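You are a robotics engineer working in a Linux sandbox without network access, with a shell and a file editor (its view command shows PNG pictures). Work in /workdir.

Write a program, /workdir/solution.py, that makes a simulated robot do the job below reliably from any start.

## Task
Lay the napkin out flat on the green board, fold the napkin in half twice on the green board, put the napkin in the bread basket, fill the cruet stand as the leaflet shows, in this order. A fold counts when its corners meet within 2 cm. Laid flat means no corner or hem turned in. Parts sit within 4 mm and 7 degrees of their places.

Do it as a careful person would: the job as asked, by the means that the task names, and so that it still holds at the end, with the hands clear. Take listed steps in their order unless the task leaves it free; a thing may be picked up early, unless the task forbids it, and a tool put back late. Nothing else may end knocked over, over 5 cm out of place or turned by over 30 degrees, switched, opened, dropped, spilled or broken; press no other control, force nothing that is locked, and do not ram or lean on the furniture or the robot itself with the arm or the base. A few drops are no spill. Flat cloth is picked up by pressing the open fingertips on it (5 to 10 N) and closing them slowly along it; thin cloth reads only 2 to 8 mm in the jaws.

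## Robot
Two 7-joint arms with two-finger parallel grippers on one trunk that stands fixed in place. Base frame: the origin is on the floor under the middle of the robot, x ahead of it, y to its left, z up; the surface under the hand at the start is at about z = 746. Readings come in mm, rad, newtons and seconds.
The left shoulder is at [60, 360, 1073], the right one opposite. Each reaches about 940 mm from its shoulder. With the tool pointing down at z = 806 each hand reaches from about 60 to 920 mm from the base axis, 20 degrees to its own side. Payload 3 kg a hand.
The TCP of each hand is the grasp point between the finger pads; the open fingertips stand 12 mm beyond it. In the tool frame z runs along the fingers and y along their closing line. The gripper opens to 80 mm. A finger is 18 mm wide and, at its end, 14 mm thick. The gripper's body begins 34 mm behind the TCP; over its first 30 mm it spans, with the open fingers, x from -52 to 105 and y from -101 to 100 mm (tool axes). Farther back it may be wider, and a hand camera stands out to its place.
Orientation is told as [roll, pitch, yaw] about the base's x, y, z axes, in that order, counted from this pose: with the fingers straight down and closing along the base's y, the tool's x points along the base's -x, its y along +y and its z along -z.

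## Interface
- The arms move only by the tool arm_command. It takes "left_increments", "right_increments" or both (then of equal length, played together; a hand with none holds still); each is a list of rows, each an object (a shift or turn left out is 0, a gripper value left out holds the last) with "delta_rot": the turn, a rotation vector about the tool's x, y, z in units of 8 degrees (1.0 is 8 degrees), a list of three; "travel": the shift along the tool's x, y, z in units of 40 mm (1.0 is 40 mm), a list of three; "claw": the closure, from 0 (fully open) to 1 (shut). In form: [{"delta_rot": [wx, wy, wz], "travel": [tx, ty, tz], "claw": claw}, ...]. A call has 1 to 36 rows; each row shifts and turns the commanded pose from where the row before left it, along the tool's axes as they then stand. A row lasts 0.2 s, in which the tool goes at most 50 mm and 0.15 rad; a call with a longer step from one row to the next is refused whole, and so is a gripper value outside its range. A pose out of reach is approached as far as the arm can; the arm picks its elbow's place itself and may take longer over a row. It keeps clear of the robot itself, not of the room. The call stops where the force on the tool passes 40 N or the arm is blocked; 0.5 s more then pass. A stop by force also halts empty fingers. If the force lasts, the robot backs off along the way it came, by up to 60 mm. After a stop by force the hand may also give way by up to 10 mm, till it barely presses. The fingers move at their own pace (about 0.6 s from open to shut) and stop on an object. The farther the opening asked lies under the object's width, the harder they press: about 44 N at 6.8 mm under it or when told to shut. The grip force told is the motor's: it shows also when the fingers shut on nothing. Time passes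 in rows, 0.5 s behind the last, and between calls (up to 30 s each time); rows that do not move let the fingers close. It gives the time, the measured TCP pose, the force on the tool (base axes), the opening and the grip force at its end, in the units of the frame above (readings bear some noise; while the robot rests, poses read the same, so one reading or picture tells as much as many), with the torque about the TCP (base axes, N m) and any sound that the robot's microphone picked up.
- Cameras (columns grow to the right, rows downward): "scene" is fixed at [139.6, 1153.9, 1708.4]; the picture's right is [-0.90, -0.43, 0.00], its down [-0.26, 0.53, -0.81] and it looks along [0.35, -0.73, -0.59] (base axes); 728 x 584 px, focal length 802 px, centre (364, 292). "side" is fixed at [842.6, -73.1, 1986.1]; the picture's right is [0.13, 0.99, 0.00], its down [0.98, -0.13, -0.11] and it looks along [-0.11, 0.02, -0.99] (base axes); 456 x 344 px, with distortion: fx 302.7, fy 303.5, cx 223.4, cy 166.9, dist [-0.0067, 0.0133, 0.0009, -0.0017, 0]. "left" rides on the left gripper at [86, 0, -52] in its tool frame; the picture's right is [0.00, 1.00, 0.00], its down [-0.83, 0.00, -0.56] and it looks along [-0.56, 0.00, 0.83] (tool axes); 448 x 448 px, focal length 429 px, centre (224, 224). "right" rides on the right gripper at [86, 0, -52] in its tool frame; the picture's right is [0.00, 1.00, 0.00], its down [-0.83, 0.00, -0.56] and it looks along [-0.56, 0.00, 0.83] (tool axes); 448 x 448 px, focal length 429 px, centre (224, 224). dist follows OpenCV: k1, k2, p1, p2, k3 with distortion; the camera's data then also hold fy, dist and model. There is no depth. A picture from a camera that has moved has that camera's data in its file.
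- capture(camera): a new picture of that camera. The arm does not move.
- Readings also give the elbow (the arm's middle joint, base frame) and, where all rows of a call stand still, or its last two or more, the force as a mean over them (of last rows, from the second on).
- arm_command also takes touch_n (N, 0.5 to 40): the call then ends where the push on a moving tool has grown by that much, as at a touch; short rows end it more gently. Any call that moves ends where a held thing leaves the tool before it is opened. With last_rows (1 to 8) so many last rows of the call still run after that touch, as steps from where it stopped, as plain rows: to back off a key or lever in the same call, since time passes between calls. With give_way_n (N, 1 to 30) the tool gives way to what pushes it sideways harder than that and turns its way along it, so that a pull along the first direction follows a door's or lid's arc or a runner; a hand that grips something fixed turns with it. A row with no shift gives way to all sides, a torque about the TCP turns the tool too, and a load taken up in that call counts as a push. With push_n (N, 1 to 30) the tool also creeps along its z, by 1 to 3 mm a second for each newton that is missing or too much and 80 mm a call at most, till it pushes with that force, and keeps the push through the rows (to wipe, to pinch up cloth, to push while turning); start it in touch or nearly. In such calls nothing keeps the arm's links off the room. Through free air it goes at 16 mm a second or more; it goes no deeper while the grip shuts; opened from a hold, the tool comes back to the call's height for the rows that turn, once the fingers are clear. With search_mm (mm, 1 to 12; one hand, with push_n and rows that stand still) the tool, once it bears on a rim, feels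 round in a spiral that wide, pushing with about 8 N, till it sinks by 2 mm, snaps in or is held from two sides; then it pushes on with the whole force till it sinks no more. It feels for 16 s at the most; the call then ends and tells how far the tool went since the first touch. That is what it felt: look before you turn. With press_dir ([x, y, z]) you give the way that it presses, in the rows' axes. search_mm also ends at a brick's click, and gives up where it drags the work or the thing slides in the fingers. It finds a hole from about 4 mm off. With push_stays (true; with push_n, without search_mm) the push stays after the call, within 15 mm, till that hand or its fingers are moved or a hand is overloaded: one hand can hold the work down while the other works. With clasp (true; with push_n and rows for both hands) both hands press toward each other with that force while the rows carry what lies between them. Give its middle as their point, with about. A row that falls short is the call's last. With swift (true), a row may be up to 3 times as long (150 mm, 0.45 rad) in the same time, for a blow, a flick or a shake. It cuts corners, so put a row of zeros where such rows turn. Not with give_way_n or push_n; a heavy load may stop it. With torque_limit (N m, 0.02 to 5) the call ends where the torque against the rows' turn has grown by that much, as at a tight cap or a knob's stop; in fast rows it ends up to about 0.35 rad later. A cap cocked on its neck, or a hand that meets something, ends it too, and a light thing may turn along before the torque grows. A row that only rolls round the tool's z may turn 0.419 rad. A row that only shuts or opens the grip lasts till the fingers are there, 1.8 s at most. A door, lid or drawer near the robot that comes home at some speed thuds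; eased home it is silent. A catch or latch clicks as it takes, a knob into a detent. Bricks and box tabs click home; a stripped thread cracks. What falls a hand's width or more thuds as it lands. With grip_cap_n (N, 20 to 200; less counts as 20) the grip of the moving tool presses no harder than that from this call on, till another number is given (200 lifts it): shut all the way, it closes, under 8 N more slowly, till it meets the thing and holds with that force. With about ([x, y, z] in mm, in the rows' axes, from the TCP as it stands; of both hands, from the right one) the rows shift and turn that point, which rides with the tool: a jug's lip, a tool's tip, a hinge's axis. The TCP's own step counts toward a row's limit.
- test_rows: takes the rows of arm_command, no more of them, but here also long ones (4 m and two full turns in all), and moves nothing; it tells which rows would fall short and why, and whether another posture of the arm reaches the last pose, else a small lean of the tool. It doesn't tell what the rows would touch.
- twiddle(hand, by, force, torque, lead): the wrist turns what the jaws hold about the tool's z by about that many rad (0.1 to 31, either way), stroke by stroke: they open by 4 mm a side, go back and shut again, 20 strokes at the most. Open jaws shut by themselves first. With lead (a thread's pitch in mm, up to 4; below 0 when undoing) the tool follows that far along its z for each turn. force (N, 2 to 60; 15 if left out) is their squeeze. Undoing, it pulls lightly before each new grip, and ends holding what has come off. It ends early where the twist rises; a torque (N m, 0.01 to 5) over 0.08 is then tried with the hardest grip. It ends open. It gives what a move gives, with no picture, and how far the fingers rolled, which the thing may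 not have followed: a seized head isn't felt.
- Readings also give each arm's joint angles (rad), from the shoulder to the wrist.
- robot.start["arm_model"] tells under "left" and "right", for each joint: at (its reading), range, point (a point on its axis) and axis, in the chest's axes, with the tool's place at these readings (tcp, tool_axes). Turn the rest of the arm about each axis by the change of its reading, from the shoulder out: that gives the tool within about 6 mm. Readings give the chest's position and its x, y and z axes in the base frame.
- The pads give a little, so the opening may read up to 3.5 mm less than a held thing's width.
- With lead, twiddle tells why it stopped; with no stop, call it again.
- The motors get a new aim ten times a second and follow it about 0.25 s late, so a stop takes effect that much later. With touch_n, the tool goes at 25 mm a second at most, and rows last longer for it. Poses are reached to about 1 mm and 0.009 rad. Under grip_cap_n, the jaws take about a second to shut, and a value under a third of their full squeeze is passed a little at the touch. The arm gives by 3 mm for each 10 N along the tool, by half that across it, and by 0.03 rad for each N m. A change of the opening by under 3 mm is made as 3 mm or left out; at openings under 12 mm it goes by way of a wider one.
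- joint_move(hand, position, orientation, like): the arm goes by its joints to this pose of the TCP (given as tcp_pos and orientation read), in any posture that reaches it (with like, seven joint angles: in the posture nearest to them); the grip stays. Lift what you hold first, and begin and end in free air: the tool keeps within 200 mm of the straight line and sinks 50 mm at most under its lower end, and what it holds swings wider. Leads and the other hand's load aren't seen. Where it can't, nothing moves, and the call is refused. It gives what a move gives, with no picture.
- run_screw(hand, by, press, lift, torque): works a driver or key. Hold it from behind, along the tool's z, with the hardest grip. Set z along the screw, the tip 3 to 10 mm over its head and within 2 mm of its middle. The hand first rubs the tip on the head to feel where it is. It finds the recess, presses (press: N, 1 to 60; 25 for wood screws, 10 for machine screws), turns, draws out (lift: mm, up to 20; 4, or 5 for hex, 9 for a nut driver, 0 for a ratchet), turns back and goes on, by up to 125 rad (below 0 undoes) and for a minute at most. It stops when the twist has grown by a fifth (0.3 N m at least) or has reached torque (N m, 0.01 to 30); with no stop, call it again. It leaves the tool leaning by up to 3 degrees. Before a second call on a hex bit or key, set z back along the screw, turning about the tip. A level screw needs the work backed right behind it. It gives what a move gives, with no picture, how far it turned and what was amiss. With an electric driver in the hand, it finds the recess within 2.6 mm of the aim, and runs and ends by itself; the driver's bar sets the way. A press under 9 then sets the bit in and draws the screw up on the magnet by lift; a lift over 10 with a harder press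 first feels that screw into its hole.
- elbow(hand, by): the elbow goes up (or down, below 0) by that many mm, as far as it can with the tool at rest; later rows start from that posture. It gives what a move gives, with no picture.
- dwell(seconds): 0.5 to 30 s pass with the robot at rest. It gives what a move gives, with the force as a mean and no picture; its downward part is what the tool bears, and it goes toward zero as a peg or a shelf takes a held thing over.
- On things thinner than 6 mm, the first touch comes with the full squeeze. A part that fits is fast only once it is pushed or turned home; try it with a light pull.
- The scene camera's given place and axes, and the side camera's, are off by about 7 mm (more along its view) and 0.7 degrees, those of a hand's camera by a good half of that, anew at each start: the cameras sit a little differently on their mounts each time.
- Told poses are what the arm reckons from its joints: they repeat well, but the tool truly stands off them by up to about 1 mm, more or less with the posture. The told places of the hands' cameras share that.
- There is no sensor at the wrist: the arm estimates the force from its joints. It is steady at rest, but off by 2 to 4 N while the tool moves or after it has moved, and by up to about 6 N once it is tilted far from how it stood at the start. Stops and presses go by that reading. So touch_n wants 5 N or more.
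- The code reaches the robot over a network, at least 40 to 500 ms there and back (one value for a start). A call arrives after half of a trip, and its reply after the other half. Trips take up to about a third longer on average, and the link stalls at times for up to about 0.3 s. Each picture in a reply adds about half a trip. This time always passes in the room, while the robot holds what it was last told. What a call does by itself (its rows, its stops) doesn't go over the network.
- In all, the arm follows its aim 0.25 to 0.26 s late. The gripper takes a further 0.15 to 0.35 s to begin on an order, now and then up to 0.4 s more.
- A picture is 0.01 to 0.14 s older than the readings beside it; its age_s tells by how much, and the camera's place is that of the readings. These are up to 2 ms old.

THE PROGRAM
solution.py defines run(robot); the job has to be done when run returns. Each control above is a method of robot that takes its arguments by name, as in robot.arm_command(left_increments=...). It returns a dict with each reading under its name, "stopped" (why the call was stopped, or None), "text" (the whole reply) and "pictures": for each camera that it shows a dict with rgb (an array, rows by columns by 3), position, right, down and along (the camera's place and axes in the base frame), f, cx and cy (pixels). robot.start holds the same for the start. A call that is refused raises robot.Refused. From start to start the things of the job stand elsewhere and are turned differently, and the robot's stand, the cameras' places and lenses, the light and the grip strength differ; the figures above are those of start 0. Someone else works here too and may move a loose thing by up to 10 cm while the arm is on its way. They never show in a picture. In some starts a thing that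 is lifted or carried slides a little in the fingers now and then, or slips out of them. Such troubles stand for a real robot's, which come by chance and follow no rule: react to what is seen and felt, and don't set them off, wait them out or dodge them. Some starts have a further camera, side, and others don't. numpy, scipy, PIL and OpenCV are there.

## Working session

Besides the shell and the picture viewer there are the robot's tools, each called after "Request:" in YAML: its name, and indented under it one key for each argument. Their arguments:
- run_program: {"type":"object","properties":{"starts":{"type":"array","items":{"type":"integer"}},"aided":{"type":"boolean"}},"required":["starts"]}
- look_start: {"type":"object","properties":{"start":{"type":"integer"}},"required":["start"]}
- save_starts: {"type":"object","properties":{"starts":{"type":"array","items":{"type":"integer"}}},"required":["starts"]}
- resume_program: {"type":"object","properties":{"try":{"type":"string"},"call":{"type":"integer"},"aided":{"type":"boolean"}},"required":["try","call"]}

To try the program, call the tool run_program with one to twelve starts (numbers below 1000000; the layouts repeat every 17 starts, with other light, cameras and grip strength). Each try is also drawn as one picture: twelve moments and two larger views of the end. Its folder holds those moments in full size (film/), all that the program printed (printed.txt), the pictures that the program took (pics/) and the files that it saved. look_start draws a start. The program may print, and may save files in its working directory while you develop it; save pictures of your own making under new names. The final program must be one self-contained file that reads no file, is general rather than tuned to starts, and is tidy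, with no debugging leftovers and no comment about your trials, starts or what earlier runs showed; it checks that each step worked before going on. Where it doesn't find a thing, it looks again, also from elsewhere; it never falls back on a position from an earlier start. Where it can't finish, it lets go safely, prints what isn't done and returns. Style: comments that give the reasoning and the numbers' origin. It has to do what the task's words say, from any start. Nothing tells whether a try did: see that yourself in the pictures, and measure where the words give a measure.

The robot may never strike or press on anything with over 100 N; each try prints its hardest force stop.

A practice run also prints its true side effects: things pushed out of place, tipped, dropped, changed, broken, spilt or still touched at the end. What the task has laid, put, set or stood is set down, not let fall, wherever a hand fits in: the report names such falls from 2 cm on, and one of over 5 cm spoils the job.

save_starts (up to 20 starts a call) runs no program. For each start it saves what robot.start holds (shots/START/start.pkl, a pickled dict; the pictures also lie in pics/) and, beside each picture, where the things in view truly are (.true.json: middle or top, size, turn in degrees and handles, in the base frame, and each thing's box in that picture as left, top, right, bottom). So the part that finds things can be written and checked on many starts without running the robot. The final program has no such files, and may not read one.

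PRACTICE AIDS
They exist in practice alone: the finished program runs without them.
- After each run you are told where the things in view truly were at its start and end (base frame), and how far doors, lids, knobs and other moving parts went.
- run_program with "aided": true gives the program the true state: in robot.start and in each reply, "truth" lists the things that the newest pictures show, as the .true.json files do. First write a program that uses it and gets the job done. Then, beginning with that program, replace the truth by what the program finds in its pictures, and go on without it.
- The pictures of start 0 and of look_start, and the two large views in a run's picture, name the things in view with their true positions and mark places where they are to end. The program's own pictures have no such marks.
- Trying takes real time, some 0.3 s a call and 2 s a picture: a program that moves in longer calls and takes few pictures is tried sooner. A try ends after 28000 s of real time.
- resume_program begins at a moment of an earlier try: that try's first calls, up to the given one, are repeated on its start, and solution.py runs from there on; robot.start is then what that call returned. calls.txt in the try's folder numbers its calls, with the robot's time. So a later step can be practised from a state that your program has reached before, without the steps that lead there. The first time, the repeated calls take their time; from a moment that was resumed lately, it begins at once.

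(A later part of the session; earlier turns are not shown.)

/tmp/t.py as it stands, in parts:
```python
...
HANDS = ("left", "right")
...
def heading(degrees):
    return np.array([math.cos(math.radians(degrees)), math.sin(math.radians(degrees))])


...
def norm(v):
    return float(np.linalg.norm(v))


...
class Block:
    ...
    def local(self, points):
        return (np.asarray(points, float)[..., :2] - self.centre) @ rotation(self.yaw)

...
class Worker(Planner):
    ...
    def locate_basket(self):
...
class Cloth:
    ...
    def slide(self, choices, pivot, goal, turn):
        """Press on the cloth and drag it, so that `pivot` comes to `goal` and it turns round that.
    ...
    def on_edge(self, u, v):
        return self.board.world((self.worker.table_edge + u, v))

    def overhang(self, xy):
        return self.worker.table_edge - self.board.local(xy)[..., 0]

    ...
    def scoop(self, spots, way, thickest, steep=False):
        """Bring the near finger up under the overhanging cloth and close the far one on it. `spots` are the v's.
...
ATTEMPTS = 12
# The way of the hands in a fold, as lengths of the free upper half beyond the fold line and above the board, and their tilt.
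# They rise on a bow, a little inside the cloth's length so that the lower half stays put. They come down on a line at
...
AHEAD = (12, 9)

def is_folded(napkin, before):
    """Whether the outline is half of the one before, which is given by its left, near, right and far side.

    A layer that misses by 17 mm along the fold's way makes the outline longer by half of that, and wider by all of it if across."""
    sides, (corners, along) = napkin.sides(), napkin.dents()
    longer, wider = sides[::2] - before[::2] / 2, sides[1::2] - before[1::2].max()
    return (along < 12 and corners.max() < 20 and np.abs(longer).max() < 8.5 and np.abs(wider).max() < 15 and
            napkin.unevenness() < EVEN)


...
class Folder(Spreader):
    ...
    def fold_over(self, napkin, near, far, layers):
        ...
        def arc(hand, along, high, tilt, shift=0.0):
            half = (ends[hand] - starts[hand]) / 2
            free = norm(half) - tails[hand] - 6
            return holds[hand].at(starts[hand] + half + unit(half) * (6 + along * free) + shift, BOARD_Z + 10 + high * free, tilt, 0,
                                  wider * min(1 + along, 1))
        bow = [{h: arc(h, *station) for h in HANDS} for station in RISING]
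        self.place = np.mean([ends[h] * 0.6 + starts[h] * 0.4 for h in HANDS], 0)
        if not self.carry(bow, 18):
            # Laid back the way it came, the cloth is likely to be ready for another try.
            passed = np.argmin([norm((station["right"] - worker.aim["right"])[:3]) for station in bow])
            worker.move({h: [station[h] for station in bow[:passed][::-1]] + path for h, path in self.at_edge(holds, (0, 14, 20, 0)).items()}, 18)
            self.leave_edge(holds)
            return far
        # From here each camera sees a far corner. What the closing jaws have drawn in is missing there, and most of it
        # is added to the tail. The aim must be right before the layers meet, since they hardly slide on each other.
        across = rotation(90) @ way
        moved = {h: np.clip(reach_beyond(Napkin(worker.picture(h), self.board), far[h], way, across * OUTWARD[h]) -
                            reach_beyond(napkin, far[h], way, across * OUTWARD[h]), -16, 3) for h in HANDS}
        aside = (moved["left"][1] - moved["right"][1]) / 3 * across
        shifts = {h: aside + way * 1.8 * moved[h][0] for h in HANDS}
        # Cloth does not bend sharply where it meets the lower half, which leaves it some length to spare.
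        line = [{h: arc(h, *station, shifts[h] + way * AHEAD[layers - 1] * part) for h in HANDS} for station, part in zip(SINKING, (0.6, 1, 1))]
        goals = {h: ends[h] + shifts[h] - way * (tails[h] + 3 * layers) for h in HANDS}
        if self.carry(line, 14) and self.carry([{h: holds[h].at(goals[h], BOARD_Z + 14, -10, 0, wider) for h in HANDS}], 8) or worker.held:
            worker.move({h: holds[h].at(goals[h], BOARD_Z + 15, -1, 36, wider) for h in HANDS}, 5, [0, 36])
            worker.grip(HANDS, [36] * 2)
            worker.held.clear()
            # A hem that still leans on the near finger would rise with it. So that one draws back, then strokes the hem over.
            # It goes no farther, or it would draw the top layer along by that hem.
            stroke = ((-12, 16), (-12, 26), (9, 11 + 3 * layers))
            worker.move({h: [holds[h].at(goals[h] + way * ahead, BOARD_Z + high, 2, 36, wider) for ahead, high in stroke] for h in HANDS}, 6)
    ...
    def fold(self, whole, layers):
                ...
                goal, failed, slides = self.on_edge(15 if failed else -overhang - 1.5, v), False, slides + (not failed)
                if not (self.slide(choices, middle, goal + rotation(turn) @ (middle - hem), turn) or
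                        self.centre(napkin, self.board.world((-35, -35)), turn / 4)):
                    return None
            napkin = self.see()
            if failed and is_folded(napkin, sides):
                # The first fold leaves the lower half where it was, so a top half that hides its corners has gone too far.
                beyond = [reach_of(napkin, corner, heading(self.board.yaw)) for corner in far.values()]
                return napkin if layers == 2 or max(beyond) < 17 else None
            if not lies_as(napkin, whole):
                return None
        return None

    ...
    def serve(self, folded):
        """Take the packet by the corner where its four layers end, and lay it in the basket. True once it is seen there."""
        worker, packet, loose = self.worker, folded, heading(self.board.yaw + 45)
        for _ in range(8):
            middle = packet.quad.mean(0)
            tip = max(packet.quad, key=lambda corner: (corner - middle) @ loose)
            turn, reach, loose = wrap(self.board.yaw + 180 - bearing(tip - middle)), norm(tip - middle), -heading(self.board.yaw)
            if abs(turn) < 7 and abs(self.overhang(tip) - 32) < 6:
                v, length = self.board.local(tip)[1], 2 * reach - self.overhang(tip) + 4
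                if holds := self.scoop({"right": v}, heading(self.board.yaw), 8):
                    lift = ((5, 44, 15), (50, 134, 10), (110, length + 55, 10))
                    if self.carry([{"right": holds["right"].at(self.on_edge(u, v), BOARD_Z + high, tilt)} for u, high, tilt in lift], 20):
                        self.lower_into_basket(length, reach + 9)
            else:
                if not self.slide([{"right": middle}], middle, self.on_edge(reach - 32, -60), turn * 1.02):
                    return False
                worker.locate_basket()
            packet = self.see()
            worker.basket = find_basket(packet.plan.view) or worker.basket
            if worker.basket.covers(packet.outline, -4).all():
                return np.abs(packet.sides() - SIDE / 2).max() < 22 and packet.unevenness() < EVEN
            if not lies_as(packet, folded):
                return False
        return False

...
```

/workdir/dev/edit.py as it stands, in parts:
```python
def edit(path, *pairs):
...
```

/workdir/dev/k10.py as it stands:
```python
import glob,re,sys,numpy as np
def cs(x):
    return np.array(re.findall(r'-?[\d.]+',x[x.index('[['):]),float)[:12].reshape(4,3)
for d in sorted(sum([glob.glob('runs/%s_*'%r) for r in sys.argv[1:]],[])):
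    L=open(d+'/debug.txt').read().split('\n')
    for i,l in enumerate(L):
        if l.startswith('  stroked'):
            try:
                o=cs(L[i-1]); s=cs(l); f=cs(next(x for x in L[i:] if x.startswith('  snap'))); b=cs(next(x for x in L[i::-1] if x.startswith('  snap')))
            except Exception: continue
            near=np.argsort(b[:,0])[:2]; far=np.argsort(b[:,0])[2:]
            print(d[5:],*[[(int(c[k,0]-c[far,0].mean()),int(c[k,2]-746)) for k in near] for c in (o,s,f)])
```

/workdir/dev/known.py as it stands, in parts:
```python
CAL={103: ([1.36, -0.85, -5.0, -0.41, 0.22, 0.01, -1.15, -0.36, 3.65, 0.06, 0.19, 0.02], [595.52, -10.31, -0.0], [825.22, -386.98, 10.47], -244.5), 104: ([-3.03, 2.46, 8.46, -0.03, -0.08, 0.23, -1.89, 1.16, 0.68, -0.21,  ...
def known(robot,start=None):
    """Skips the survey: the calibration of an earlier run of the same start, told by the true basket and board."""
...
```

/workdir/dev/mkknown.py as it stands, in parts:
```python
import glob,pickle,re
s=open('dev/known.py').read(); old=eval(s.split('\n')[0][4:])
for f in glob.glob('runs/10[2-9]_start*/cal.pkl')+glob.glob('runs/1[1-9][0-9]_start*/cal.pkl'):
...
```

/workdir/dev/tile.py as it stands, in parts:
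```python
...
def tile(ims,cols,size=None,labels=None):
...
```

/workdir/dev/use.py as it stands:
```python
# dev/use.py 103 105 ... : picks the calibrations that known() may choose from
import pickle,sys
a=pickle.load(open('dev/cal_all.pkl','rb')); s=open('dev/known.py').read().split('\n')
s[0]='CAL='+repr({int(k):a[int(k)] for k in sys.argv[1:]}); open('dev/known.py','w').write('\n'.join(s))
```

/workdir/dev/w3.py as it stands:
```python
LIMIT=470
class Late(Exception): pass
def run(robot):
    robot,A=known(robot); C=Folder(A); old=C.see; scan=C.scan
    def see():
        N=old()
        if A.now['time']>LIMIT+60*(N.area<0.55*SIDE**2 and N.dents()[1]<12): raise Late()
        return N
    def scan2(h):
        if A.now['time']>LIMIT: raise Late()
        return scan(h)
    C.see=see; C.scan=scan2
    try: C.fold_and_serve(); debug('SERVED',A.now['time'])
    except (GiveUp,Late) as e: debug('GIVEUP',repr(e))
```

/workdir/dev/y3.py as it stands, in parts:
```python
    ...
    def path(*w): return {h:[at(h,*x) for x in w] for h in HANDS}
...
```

```bash
cd /workdir; python - <<'EOF'
import numpy as np
exec(open('dev/known.py').readline())
for s,b,k in ((103,(595,-10),(823,-386)),(104,(645,-60),(864,-440)),(105,(645,90),(871,-301)),(110,(695,-60),(929,-409)),(108,(645,-60),(893,-405)),(113,(595,40),(826,-308))):
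    print(s,min(CAL,key=lambda s:np.linalg.norm(np.subtract(b,CAL[s][1][:2]))+np.linalg.norm(np.subtract(k,CAL[s][2][:2]))))
EOF
python dev/k9.py 106 | cut -c1-170; python dev/k10.py 106; grep -h "SERVED\|^beyond\|in basket\|!!.*force" runs/106_*/debug.txt | cut -c1-150; cat dev/mkknown.py
```

```text
103 103
104 104
105 105
110 110
108 108
113 105
106_103 L1 w 2.00 1.80 mv -7.0 -8.0 true [-7 -7] e [ 4 -7 -5  6] err 10 | [-1.00 2.16] [4.9 -8.8] [0.43 1.61 1.74 3.1] 1.71 0.29
106_103 L2 w 2.20 2.20 mv -3.0 -8.0 true [-2 -2] e [-5  3 -1  5] err 7 | [4.2 0.98] [3.4 0.51] [0.75 3.5 3.2 1.20] 1.16 0.21
106_104 L1 w 2.20 2.00 mv -6.0 -7.0 true [-7 -4] e [ 4 -3  2 -3] err 7 | [-1.77 2.07] [7.4 5.6] [2.26 2.13 2.64 1.04] 1.87 0.16
106_104 L2 w 2.20 2.20 mv -1.00 2.00 true [0 0] e [-1  0  1  0] err 5 | [3.5 -1.56] [2.59 0.97] [3.1 2.86 2.49 1.04] 1.13 0.16
106_108 L1 w 1.70 1.70 mv 0.00 -2.00 true [0 0] e [-29  -1 -30  -4] err 30 | [11.0 15.7] [4.4 1.06] [0.27 2.75 2.55 6.7] 2.12 7.1
106_110 L1 w 1.90 1.90 mv -9.0 -4.0 true [-6 -3] e [-161  -44  -84    3] err 168 | 
106_110 L1 w 2.20 1.90 mv -10.0 -7.0 true [-7 -7] e [ 5 -3 -7  0] err 7 | [-1.47 3.7] [7.3 -2.64] [1.57 4.1 2.13 0.27] 1.55 0.16
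106_start103 [(-2, 6), (-3, 5)] [(-2, 6), (-3, 5)] [(-2, 6), (-3, 5)]
106_start104 [(-1, 4), (1, 3)] [(-1, 4), (1, 3)] [(-1, 4), (1, 3)]
beyond [14.4 14.4]
beyond [12.8 7.7]
in basket [-320 383] [173 163 162 174] 0.15
in basket [-328 384] [173 164 160 173] 0.16
in basket [17.4 6.4] [164 173 163 151] 0.54
SERVED 455
beyond [11.9 15.0]
beyond [5.2 11.7]
in basket [-421 252] [170 169 166 173] 0.11
in basket [-428 250] [169 168 167 173] 0.12
in basket [-14.2 -16.1] [157 155 163 168] 0.19
SERVED 404
beyond [9.9 17.7]
  !! 75 row 4 (left hand): the force on the tool passed its limit at 40 N  [] sw [-20 -2]
  !! 98 row 4 (right hand): the force on the tool passed its limit at 40 N  [] sw [-7 -29]
  !! 120 row 4 (right hand): the force on the tool passed its limit at 40 N  [] sw [-31 -20]
  !! 61 row 4 (right hand): the force on the tool passed its limit at 40 N  [] sw [-10 -7]
  !! 224 row 4 (right hand): the force on the tool passed its limit at 40 N  [] sw [-16 -4]
  !! 75 row 26 (left hand): the force on the tool passed its limit at 40 N  [] sw [3 25]
  !! 91 row 4 (left hand): the force on the tool passed its limit at 40 N  [] sw [-21 -1]
  !! 92 row 5 (left hand): the force on the tool passed its limit at 40 N  [] sw [-26 -2]
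  !! 223 row 26 (left hand): the force on the tool passed its limit at 40 N  [] sw [-10 -13]
  !! 147 row 4 (left hand): the force on the tool passed its limit at 40 N  [] sw [2 -10]
  !! 208 row 4 (left hand): the force on the tool passed its limit at 40 N  [] sw [-4 -21]
  !! 92 row 4 (left hand): the force on the tool passed its limit at 40 N  [] sw [-27 -22]
import glob,pickle,re
s=open('dev/known.py').read(); old=eval(s.split('\n')[0][4:])
for f in glob.glob('runs/10[2-9]_start*/cal.pkl')+glob.glob('runs/1[1-9][0-9]_start*/cal.pkl'):
    m,c,y,b,by,e=pickle.load(open(f,'rb')); r=lambda v:[round(float(x),2) for x in v]
    old[int(re.search(r'start(\d+)',f)[1])]=(r([*m['left'],*m['right']]),r([*c,y]),r([*b,by]),round(float(e),1))
pickle.dump(old,open('dev/cal_all.pkl','wb')); print(sorted(old))
```

```bash
cd /workdir; for s in 108 110; do echo == $s; grep -A7 "^scoop" runs/106_start$s/debug.txt | grep -B2 -A6 "^moved" | cut -c1-200; done; for s in 103 104; do echo == $s; tail -12 runs/106_start$s/debug.txt | cut -c1-200; done; cat dev/show.sh; ls runs/106_start103 | head -40
```

```text
== 108
--
scoop None [1.70 1.70] [0.00 9.5] [[-0.25 2.38 -1.55 0.15] [-1.00 2.83 -0.60 -0.41]]
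moved {left:[0.00 -1.00] right:[-2.00 2.00]} {left:13.7 right:14.6} {left:[717 75] right:[722 -259]}
  true [[542 -261 897] [542 71 904] [720 73 747] [718 -260 747]]
  opened [[719 -261 750] [719 73 748] [748 74 747] [749 -257 747]]
  snap 7 #136 0.54 [[719 -261 750] [719 73 748] [748 74 747] [749 -257 747]] 752
folded? [11.0 15.7] [4.4 1.06] [0.27 2.75 2.55 6.7] 2.12 7.1
  snap 8 #139 0.54 [[719 -261 750] [719 73 748] [748 74 747] [749 -257 747]] 752
t 318 area 0.55 
== 110
hem [17.8 15.8] [-261 -38] -0.34 shown [14.3 11.6]
scoop None [1.90 1.90] [0.00 9.7] [[-0.62 2.38 -0.87 -0.08] [-0.58 2.44 -2.09 0.04]]
moved {left:[-9.0 3.0] right:[-4.0 -6.0]} {left:16.6 right:15.1} {left:[771 74] right:[767 -256]}
  true [[590 -255 906] [592 69 912] [761 80 748] [759 -250 751]]
  !! 103  [right(row 1: joint 5, 6 at its end (1 is at the shoulder); short ] sw [-4 -25]
play the left hand fell short by 129 mm set() {left:[599 34 892 -89 20.3 0.35] right:[594 -221 898 89 21.2 -9.2]}
  !! 104  [right(row 2: joint 5, 6 at its end (1 is at the shoulder); short ] sw [-3 -25]
  opened [[680 -248 756] [591 34 763] [752 78 748] [764 -251 751]]
  !! 107  [right(row 2: joint 5, 6 at its end (1 is at the shoulder); short ] sw [-3 -24]
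--
--
scoop None [2.20 1.90] [0.00 9.6] [[-0.62 2.44 -0.55 -0.14] [-0.36 2.49 -1.87 0.16]]
moved {left:[-10.0 -3.0] right:[-7.0 0.00]} {left:17.9 right:13.3} {left:[772 56] right:[765 -276]}
  true [[757 -271 754] [760 58 747] [588 60 907] [583 -263 905]]
  opened [[773 -272 753] [763 58 747] [768 55 750] [766 -272 755]]
  snap 12 #206 0.50 [[773 -272 753] [763 58 747] [768 55 750] [766 -272 755]] 756
folded? [-1.47 3.7] [7.3 -2.64] [1.57 4.1 2.13 0.27] 1.55 0.16
beyond [9.9 17.7]
  snap 13 #209 0.50 [[773 -272 753] [763 58 747] [768 55 750] [766 -272 755]] 756
== 103
in basket [-320 383] [173 163 162 174] 0.15
slide [440 -69] [431 -70] -1.41 [[440 -69]]
basket [825 -387] 10.5 [123 123]
  snap 10 #173 0.27 [[319 -67 732] [316 -73 731] [317 -72 733] [324 -67 716]] 764
in basket [-328 384] [173 164 160 173] 0.16
scoop None [4.2] [0.00] [[0.33 2.53 -1.85 0.38]]
basket plans [163 255 345 439 572 166 256 346 436 169 259 349 439]
unwind right [751 -328 1205 180 34 -0.00] [1.93 -0.59 -1.61 1.76 -0.91 0.87 -2.57] [-0.14 -0.01 0.22 -0.15 -0.21 0.06]
unwind right [360 -500 1090 0.00 0.00 0.00] [-0.43 -0.71 -0.00 2.67 0.00 1.18 -0.44] [-0.10 0.40 -0.10 0.17 0.06 0.11]
  snap 11 #193 0.24 [[897 -308 746] [890 -291 761] [896 -285 760] [889 -315 746]] 778
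in basket [17.4 6.4] [164 173 163 151] 0.54
SERVED 455
== 104
basket [866 -440] -9.8 [123 123]
  snap 8 #156 0.27 [[378 -127 740] [376 -127 738] [374 -126 737] [380 -127 735]] 761
in basket [-421 252] [170 169 166 173] 0.11
slide [494 -120] [485 -120] -3.00 [[494 -120]]
basket [866 -439] -10.0 [123 123]
  snap 9 #168 0.26 [[370 -121 737] [369 -121 734] [369 -121 730] [375 -122 727]] 761
in basket [-428 250] [169 168 167 173] 0.12
scoop None [3.6] [0.00] [[0.24 2.50 -2.00 0.30]]
basket plans [425 550 171 258 348 438 167 257 347 437]
  snap 10 #183 0.26 [[762 -517 751] [760 -518 748] [756 -519 746] [780 -509 745]] 761
in basket [-14.2 -16.1] [157 155 163 168] 0.19
SERVED 404
#!/bin/bash
# dev/show.sh run cols size [glob]
cd /workdir; python3 - "$@" <<'P'
import sys,glob,cv2; sys.path.insert(0,'dev'); from tile import tile
run,cols,size,*g=sys.argv[1:]; fs=[f for d in sorted(glob.glob(f'runs/{run}*')) for p in (g or ['n*.png']) for f in sorted(glob.glob(d+'/'+p))]
cv2.imwrite('view/a.png',tile([cv2.imread(f) for f in fs],int(cols),int(size),[f.split('start')[1][:-4] for f in fs]))
P
calls.txt
debug.txt
film
film.png
n01.png
n02.png
n03.png
n04.png
n05.png
n06.png
n07.png
n08.png
n09.png
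n10.png
n11.png
pics
printed.txt
solution.py
```

```bash
cd /workdir; python - <<'EOF'
import sys,cv2,glob; sys.path.insert(0,'dev'); from tile import tile
fs=['runs/106_start108/n06.png','runs/106_start108/n07.png','runs/106_start103/n08.png','runs/106_start103/n11.png','runs/106_start104/n07.png','runs/106_start104/n10.png']
cv2.imwrite('view/a.png',tile([cv2.imread(f) for f in fs],3,480,[f.split('start')[1][:-4] for f in fs]))
EOF
sed -n 95,112p runs/106_start110/calls.txt | cut -c1-200
```

```text
95 219.6 s arm_command
96 221.6 s arm_command
97 224.7 s arm_command
98 226.1 s arm_command
99 229.2 s arm_command
100 229.4 s capture
101 229.7 s capture
102 230.1 s capture
103 230.9 s arm_command
104 232.4 s arm_command
105 233.8 s arm_command
106 233.9 s capture
107 235.0 s arm_command
108 235.8 s arm_command
109 239.2 s arm_command
110 240.3 s elbow
111 241.3 s arm_command
112 242.1 s arm_command
```

View /workdir/view/a.png

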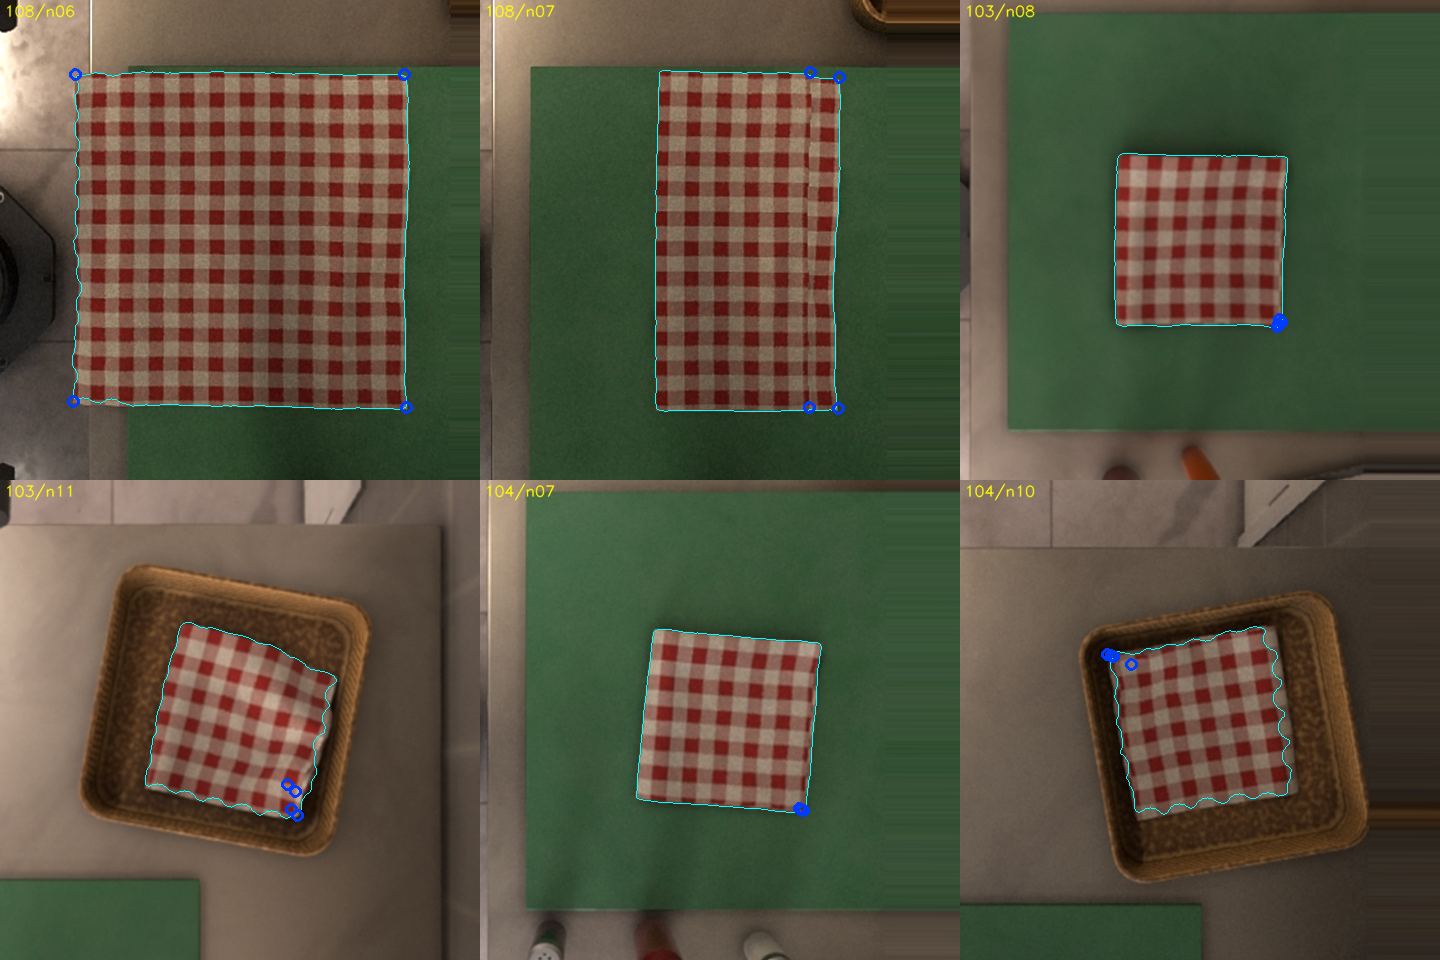

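```bash
cd /workdir; grep -n "FOLD\|bow\|arc(" src_bak_102/h_then_fold.py runs/103_start103/solution.py | cut -c1-230; for r in 099 100 101 102 103; do grep -A14 "basket plans" runs/${r}_*/debug.txt | grep "snap\|in basket" | grep -B1 "in basket" | grep -v "^--" | sed 's/runs.//; s/.debug.txt//' | cut -c1-130; done
```

```text
src_bak_102/h_then_fold.py:65:        def arc(hand, angle, slack, tilt):
src_bak_102/h_then_fold.py:66:            """On a bow round the fold line, a little inside the cloth's length so that the lower half stays put."""
src_bak_102/h_then_fold.py:70:        bow = [{h: arc(h, *station) for h in HANDS} for station in
src_bak_102/h_then_fold.py:73:        if not self.carry(bow, 18):
src_bak_102/h_then_fold.py:75:            passed = np.argmin([norm((station["right"] - worker.aim["right"])[:3]) for station in bow])
src_bak_102/h_then_fold.py:76:            worker.move({h: [station[h] for station in bow[:passed][::-1]] + path for h, path in self.at_edge(holds, (0, 14, 20, 0)).items()}, 18)
runs/103_start103/solution.py:313:ARM_FOLDED = 230.0      # the same with the elbow 5 degrees from its end
runs/103_start103/solution.py:335:    spare = np.minimum(ARM_SPAN - far, far - ARM_FOLDED)
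runs/103_start103/solution.py:384:    elbow = (wrist + SHOULDER[hand]) / 2 + [0, 0, 180]
runs/103_start103/solution.py:385:    forearm = [wrist + (elbow - wrist) * k for k in (0, 0.3, 0.6)]
runs/103_start103/solution.py:495:        """The lowest clear way to the goals: straight, in a bow round the shoulder, or up, across and down."""
runs/103_start103/solution.py:509:    def lift_elbow(self, hand):
runs/103_start103/solution.py:510:        """The elbow wanders aside as the tool turns, into the other arm's way. Joints 2 and 3 tell how far."""
runs/103_start103/solution.py:513:            self.now = self.robot.elbow(hand=hand, by=300)
runs/103_start103/solution.py:551:            self.lift_elbow(hand)
runs/103_start103/solution.py:669:                      np.vstack([wrist + ball, self.now[other + "_elbow"] + ball])):
runs/103_start103/solution.py:974:    That spares the elbow, and the wrist, which bends back by only 33 degrees, when the hand is almost before its shoulder."""
runs/103_start103/solution.py:1528:        def arc(hand, angle, slack, tilt):
runs/103_start103/solution.py:1529:            """On a bow round the fold line, a little inside the cloth's length so that the lower half stays put."""
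runs/103_start103/solution.py:1533:        bow = [{h: arc(h, *station) for h in HANDS} for station in
runs/103_start103/solution.py:1536:        if not self.carry(bow, 18):
runs/103_start103/solution.py:1538:            passed = np.argmin([norm((station["right"] - worker.aim["right"])[:3]) for station in bow])
runs/103_start103/solution.py:1539:            worker.move({h: [station[h] for station in bow[:passed][::-1]] + path for h, path in self.at_edge(holds, (0, 14, 20, 0)).items()}, 18)
runs/103_start103/solution.py:2213:    a=unit(wrist_of(r,h)-SHOULDER[h]); e=np.array(r[h+'_elbow'])-SHOULDER[h]; side=unit(np.cross([0,0,1.],a)); up=np.cross(a,side)
099_start80-  snap 10 #379 0.26 [[761 -207 752] [760 -205 751] [760 -206 747] [761 -209 758]] 759
099_start80-in basket [-7.0 7.0] [166 157 170 157] 0.20
099_start81-  snap 11 #240 0.25 [[884 -199 757] [871 -202 753] [904 -216 759] [878 -201 754]] 771
099_start81-in basket [20.0 -4.9] [167 174 156 161] 1.55
099_start84-  snap 9 #223 0.27 [[854 -355 761] [846 -357 748] [848 -358 747] [849 -353 746]] 761
099_start84-in basket [-1.05 -8.8] [168 167 170 164] 0.19
100_start78-  snap 11 #179 0.26 [[638 -307 746] [637 -303 747] [636 -316 762] [638 -307 746]] 763
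100_start78-in basket [-5.7 -1.70] [165 170 171 162] 0.35
101_start72-  snap 9 #162 0.26 [[767 -495 756] [756 -490 747] [757 -497 746] [758 -471 746]] 766
101_start72-in basket [-11.5 -5.8] [154 155 165 159] 0.28
101_start73-  snap 10 #187 0.26 [[745 -510 751] [742 -511 746] [754 -519 747] [754 -519 746]] 762
101_start73-in basket [-6.0 -5.6] [171 160 177 164] 0.18
102_start100-  snap 10 #327 0.25 [[776 -439 754] [779 -440 752] [780 -445 753] [785 -438 754]] 767
102_start100-in basket [-2.78 -8.1] [164 162 162 159] 0.19
102_start91-  snap 11 #343 0.25 [[832 -506 748] [842 -495 746] [836 -500 746] [824 -505 747]] 765
102_start91-in basket [-1.36 -8.5] [172 150 178 171] 0.24
103_start111-  snap 12 #289 0.25 [[673 -402 746] [671 -403 746] [668 -396 752] [673 -397 752]] 768
103_start111-in basket [-10.0 -4.7] [177 167 154 162] 0.22
103_start112-  snap 17 #318 0.26 [[649 -320 754] [644 -313 749] [647 -316 746] [651 -312 746]] 765
103_start112-in basket [1.14 -4.4] [149 165 162 158] 0.18
103_start113-  snap 12 #236 0.25 [[930 -239 746] [914 -233 756] [924 -237 756] [928 -241 749]] 762
103_start113-in basket [14.0 7.3] [163 167 172 158] 0.72
```

```bash
cd /workdir; sed -n 60,86p src_bak_102/h_then_fold.py; for r in 099 100 101 102 103 106; do for d in runs/${r}_*; do grep -B4 -A14 "basket plans" $d/debug.txt | grep "snap\|^scoop" | head -3 | sed "s/^/$(basename $d) /" | cut -c1-130; done; done
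```

```text
        if holds is None:
            return
        # What lies in the jaws reaches beyond the fingertips' place once it is let go.
        tails, wider = {h: self.overhang(xy) - 1 for h, xy in starts.items()}, 6 * (layers - 1)

        def arc(hand, angle, slack, tilt):
            """On a bow round the fold line, a little inside the cloth's length so that the lower half stays put."""
            half = (ends[hand] - starts[hand]) / 2
            along, high = heading(angle) * (norm(half) - tails[hand] - 6) * (1 - slack)
            return holds[hand].at(starts[hand] + half + unit(half) * (6 - along), BOARD_Z + 10 + high, tilt, 0, wider * min(angle / 85, 1))
        bow = [{h: arc(h, *station) for h in HANDS} for station in
               ((15, 0, 22), (35, 0.03, 20), (60, 0.05, 14), (85, 0.07, 6), (110, 0.12, 0), (135, 0.14, -5), (155, 0.1, -10))]
        self.place = np.mean([ends[h] * 0.6 + starts[h] * 0.4 for h in HANDS], 0)
        if not self.carry(bow, 18):
            # Laid back the way it came, the cloth is likely to be ready for another try.
            passed = np.argmin([norm((station["right"] - worker.aim["right"])[:3]) for station in bow])
            worker.move({h: [station[h] for station in bow[:passed][::-1]] + path for h, path in self.at_edge(holds, (0, 14, 20, 0)).items()}, 18)
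            return self.leave_edge(holds)
        # From here each camera sees a far corner. What the closing jaws have drawn in is missing there and is added to the tail.
        across = rotation(90) @ way
        moved = {h: reach_beyond(Napkin(worker.picture(h), self.board), far[h], way, across * OUTWARD[h]) -
                 reach_beyond(napkin, far[h], way, across * OUTWARD[h]) for h in HANDS}
        aside = np.clip((moved["left"][1] - moved["right"][1]) / 3, -8, 8) * across
        goals = {h: ends[h] + aside + way * (np.clip(1.5 * moved[h][0], -24, 6) - tails[h] - (4, 14)[layers - 1]) for h in HANDS}
        debug("moved", moved, tails, far)
        debug("  true", truly())
        if self.carry([{h: holds[h].at(goals[h], BOARD_Z + 14, -10, 0, wider) for h in HANDS}], 8) or worker.held:
099_start68   snap 14 #401 0.27 [[373 -19.0 726] [369 -11.0 737] [368 -8.0 730] [370 -19.0 731]] 762
099_start68 scoop None [3.4] [0.00] [[0.28 2.35 -1.62 0.37]]
099_start80   snap 9 #364 0.26 [[270 -26.0 735] [269 -29.0 734] [273 -27.0 734] [272 -28.0 741]] 760
099_start80 scoop None [3.4] [0.00] [[0.24 2.53 -1.68 0.39]]
099_start80   snap 10 #379 0.26 [[761 -207 752] [760 -205 751] [760 -206 747] [761 -209 758]] 759
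099_start81   snap 10 #225 0.27 [[325 28.0 745] [333 18.0 749] [338 40 738] [338 21.0 746]] 768
099_start81 scoop None [3.2] [0.00] [[0.03 2.35 -1.45 0.31]]
099_start81   snap 11 #240 0.25 [[884 -199 757] [871 -202 753] [904 -216 759] [878 -201 754]] 771
099_start84   snap 8 #207 0.26 [[377 15.0 751] [373 27.0 743] [373 24.0 742] [380 29.0 734]] 767
099_start84 scoop None [3.3] [0.00] [[-0.02 2.29 -1.39 0.26]]
099_start84   snap 9 #223 0.27 [[854 -355 761] [846 -357 748] [848 -358 747] [849 -353 746]] 761
100_start78   snap 10 #164 0.27 [[228 -74 734] [223 -69 738] [228 -85 746] [229 -70 734]] 763
100_start78 scoop None [3.5] [0.00] [[0.56 2.71 -1.85 0.50]]
100_start78   snap 11 #179 0.26 [[638 -307 746] [637 -303 747] [636 -316 762] [638 -307 746]] 763
101_start60   snap 12 #203 0.27 [[273 -26.0 730] [279 -30 752] [271 -26.0 734] [273 -24.0 735]] 759
101_start60 scoop None [3.4] [0.00] [[0.27 2.54 -1.72 0.40]]
101_start60   snap 13 #218 0.25 [[663 -392 746] [674 -394 764] [662 -395 748] [662 -392 748]] 764
101_start72   snap 8 #147 0.27 [[280 -126 741] [277 -114 738] [274 -123 736] [290 -104 738]] 768
101_start72 scoop None [3.0] [1.59] [[0.84 2.73 -1.97 0.61]]
101_start72   snap 9 #162 0.26 [[767 -495 756] [756 -490 747] [757 -497 746] [758 -471 746]] 766
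101_start73   snap 9 #172 0.26 [[328 -115 744] [326 -112 732] [328 -128 735] [331 -131 735]] 764
101_start73 scoop None [3.1] [0.00] [[0.64 2.62 -2.00 0.48]]
101_start73   snap 10 #187 0.26 [[745 -510 751] [742 -511 746] [754 -519 747] [754 -519 746]] 762
101_start76   snap 9 #154 0.27 [[430 -120 740] [433 -125 742] [434 -135 739] [435 -134 740]] 764
101_start76 scoop None [2.60] [0.00] [[0.26 2.40 -1.90 0.28]]
102_start100   snap 9 #312 0.27 [[324 -74 737] [326 -75 736] [324 -80 735] [331 -80 740]] 762
102_start100 scoop None [3.1] [0.00] [[0.42 2.54 -1.86 0.42]]
102_start100   snap 10 #327 0.25 [[776 -439 754] [779 -440 752] [780 -445 753] [785 -438 754]] 767
102_start91   snap 10 #328 0.27 [[378 -131 737] [389 -133 735] [386 -130 738] [374 -123 735]] 764
102_start91 scoop None [2.90] [0.00] [[0.49 2.53 -1.98 0.39]]
102_start91   snap 11 #343 0.25 [[832 -506 748] [842 -495 746] [836 -500 746] [824 -505 747]] 765
103_start111   snap 11 #274 0.27 [[276 -23.0 733] [274 -24.0 734] [277 -16.0 737] [280 -22.0 739]] 764
103_start111 scoop None [3.4] [0.00] [[0.04 2.52 -1.66 0.31]]
103_start111   snap 12 #289 0.25 [[673 -402 746] [671 -403 746] [668 -396 752] [673 -397 752]] 768
103_start112   snap 16 #303 0.26 [[225 -78 741] [217 -76 742] [220 -78 734] [225 -71 735]] 760
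103_start112 scoop None [2.90] [0.00] [[0.57 2.70 -1.83 0.50]]
103_start112   snap 17 #318 0.26 [[649 -320 754] [644 -313 749] [647 -316 746] [651 -312 746]] 765
103_start113   snap 11 #220 0.26 [[322 -24.0 729] [324 -30 740] [322 -22.0 734] [324 -21.0 733]] 760
103_start113 scoop None [3.0] [0.00] [[0.11 2.44 -1.64 0.31]]
103_start113   snap 12 #236 0.25 [[930 -239 746] [914 -233 756] [924 -237 756] [928 -241 749]] 762
106_start103   snap 10 #173 0.27 [[319 -67 732] [316 -73 731] [317 -72 733] [324 -67 716]] 764
106_start103 scoop None [4.2] [0.00] [[0.33 2.53 -1.85 0.38]]
106_start103   snap 11 #193 0.24 [[897 -308 746] [890 -291 761] [896 -285 760] [889 -315 746]] 778
106_start104   snap 9 #168 0.26 [[370 -121 737] [369 -121 734] [369 -121 730] [375 -122 727]] 761
106_start104 scoop None [3.6] [0.00] [[0.24 2.50 -2.00 0.30]]
106_start104   snap 10 #183 0.26 [[762 -517 751] [760 -518 748] [756 -519 746] [780 -509 745]] 761
```

```bash
cd /workdir; cat > /tmp/e3.py <<'EOF'
import sys; sys.path.insert(0,'dev')
from edit import edit
edit('src/h_then_fold.py',
('# The way of the hands in a fold','\n\ndef is_folded','''# The way of the hands in a fold: beyond the fold line and above the board, in lengths of the free upper half, and the tilt.
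# They rise on a bow, a little inside the cloth's length so that the lower half stays put. They sink at about 45 degrees, which
# lays the cloth as fast as it is lowered. A rounder way rolls the fold too far, and on a lower one the cloth lands short.
RISING = ((-0.97, 0.26, 22), (-0.79, 0.56, 20), (-0.48, 0.82, 14), (-0.22, 0.9, 10), (-0.05, 0.92, 18))
SINKING = ((0.28, 0.78, 10), (0.56, 0.56, 6), (0.76, 0.34, 4))
TIP_OVERHANG = 24.0     # of the packet's corner: the pads get all four layers, and the lowest does not droop and tuck under
'''),
('''        # From here each camera sees a far corner. What the closing jaws have drawn in is missing there, and most of it
        # is added to the tail.''','''        # From here each camera sees a far corner. What the closing jaws have drawn in is missing there, and as much again
        # is added to the tail.'''),
('way * 1.8 * moved','way * 2.1 * moved'),
('''        # Cloth does not bend sharply where it meets the lower half, which leaves it some length to spare.
        line = [{h: arc(h, *station, shifts[h] + way * AHEAD[layers - 1] * part) for h in HANDS} for station, part in zip(SINKING, (0.6, 1, 1))]
''','''        line = [{h: arc(h, *station, shifts[h] - way * 4 * (layers - 1)) for h in HANDS} for station in SINKING]
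'''),
('max(beyond) < 17','max(beyond) < 20'),
('''        worker, packet, loose = self.worker, folded, heading(self.board.yaw + 45)
        for _ in range(8):
''','''        worker, packet, loose, tries, failed = self.worker, folded, heading(self.board.yaw + 45), 0, False
        for _ in range(16):
'''),
('''            if abs(turn) < 7 and abs(self.overhang(tip) - 32) < 6:
                v, length = self.board.local(tip)[1], 2 * reach - self.overhang(tip) + 4
                if holds := self.scoop({"right": v}, heading(self.board.yaw), 8):
''','''            if not failed and abs(turn) < 7 and abs(self.overhang(tip) - TIP_OVERHANG) < 5:
                v, length = self.board.local(tip)[1], 2 * reach - self.overhang(tip) + 4
                tries, failed = tries + 1, True
                # Four layers read up to 3.5 mm, and more if a corner is doubled.
                if holds := self.scoop({"right": v}, heading(self.board.yaw), 3.2 + 0.6 * tries):
'''),
('''                if not self.slide([{"right": middle}], middle, self.on_edge(reach - 32, -60), turn * 1.02):
                    return False
                worker.locate_basket()
''','''                if not self.slide([{"right": middle}], middle, self.on_edge(reach + (15 if failed else -TIP_OVERHANG - 2), -60), turn * 1.02):
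                    return False
                failed = False
                worker.locate_basket()
'''))
EOF
python /tmp/e3.py && python dev/use.py 102 103 104 105 107 108 110 111 112 113 98 100 && sed -i 's/^LIMIT=470/LIMIT=500/' dev/w3.py && dev/exp.sh dev/known.py dev/arm0.py dev/w3.py && python dev/tidy.py /tmp/t.py && python dev/names.py /tmp/t.py; python -c "
exec(open('/workdir/dev/known.py').readline()); print(list(CAL))"
```

```text
2182 lines, longest 165
undefined set()
unused []
attrs undefined set()
[102, 103, 104, 105, 107, 108, 110, 111, 112, 113, 98, 100]
```

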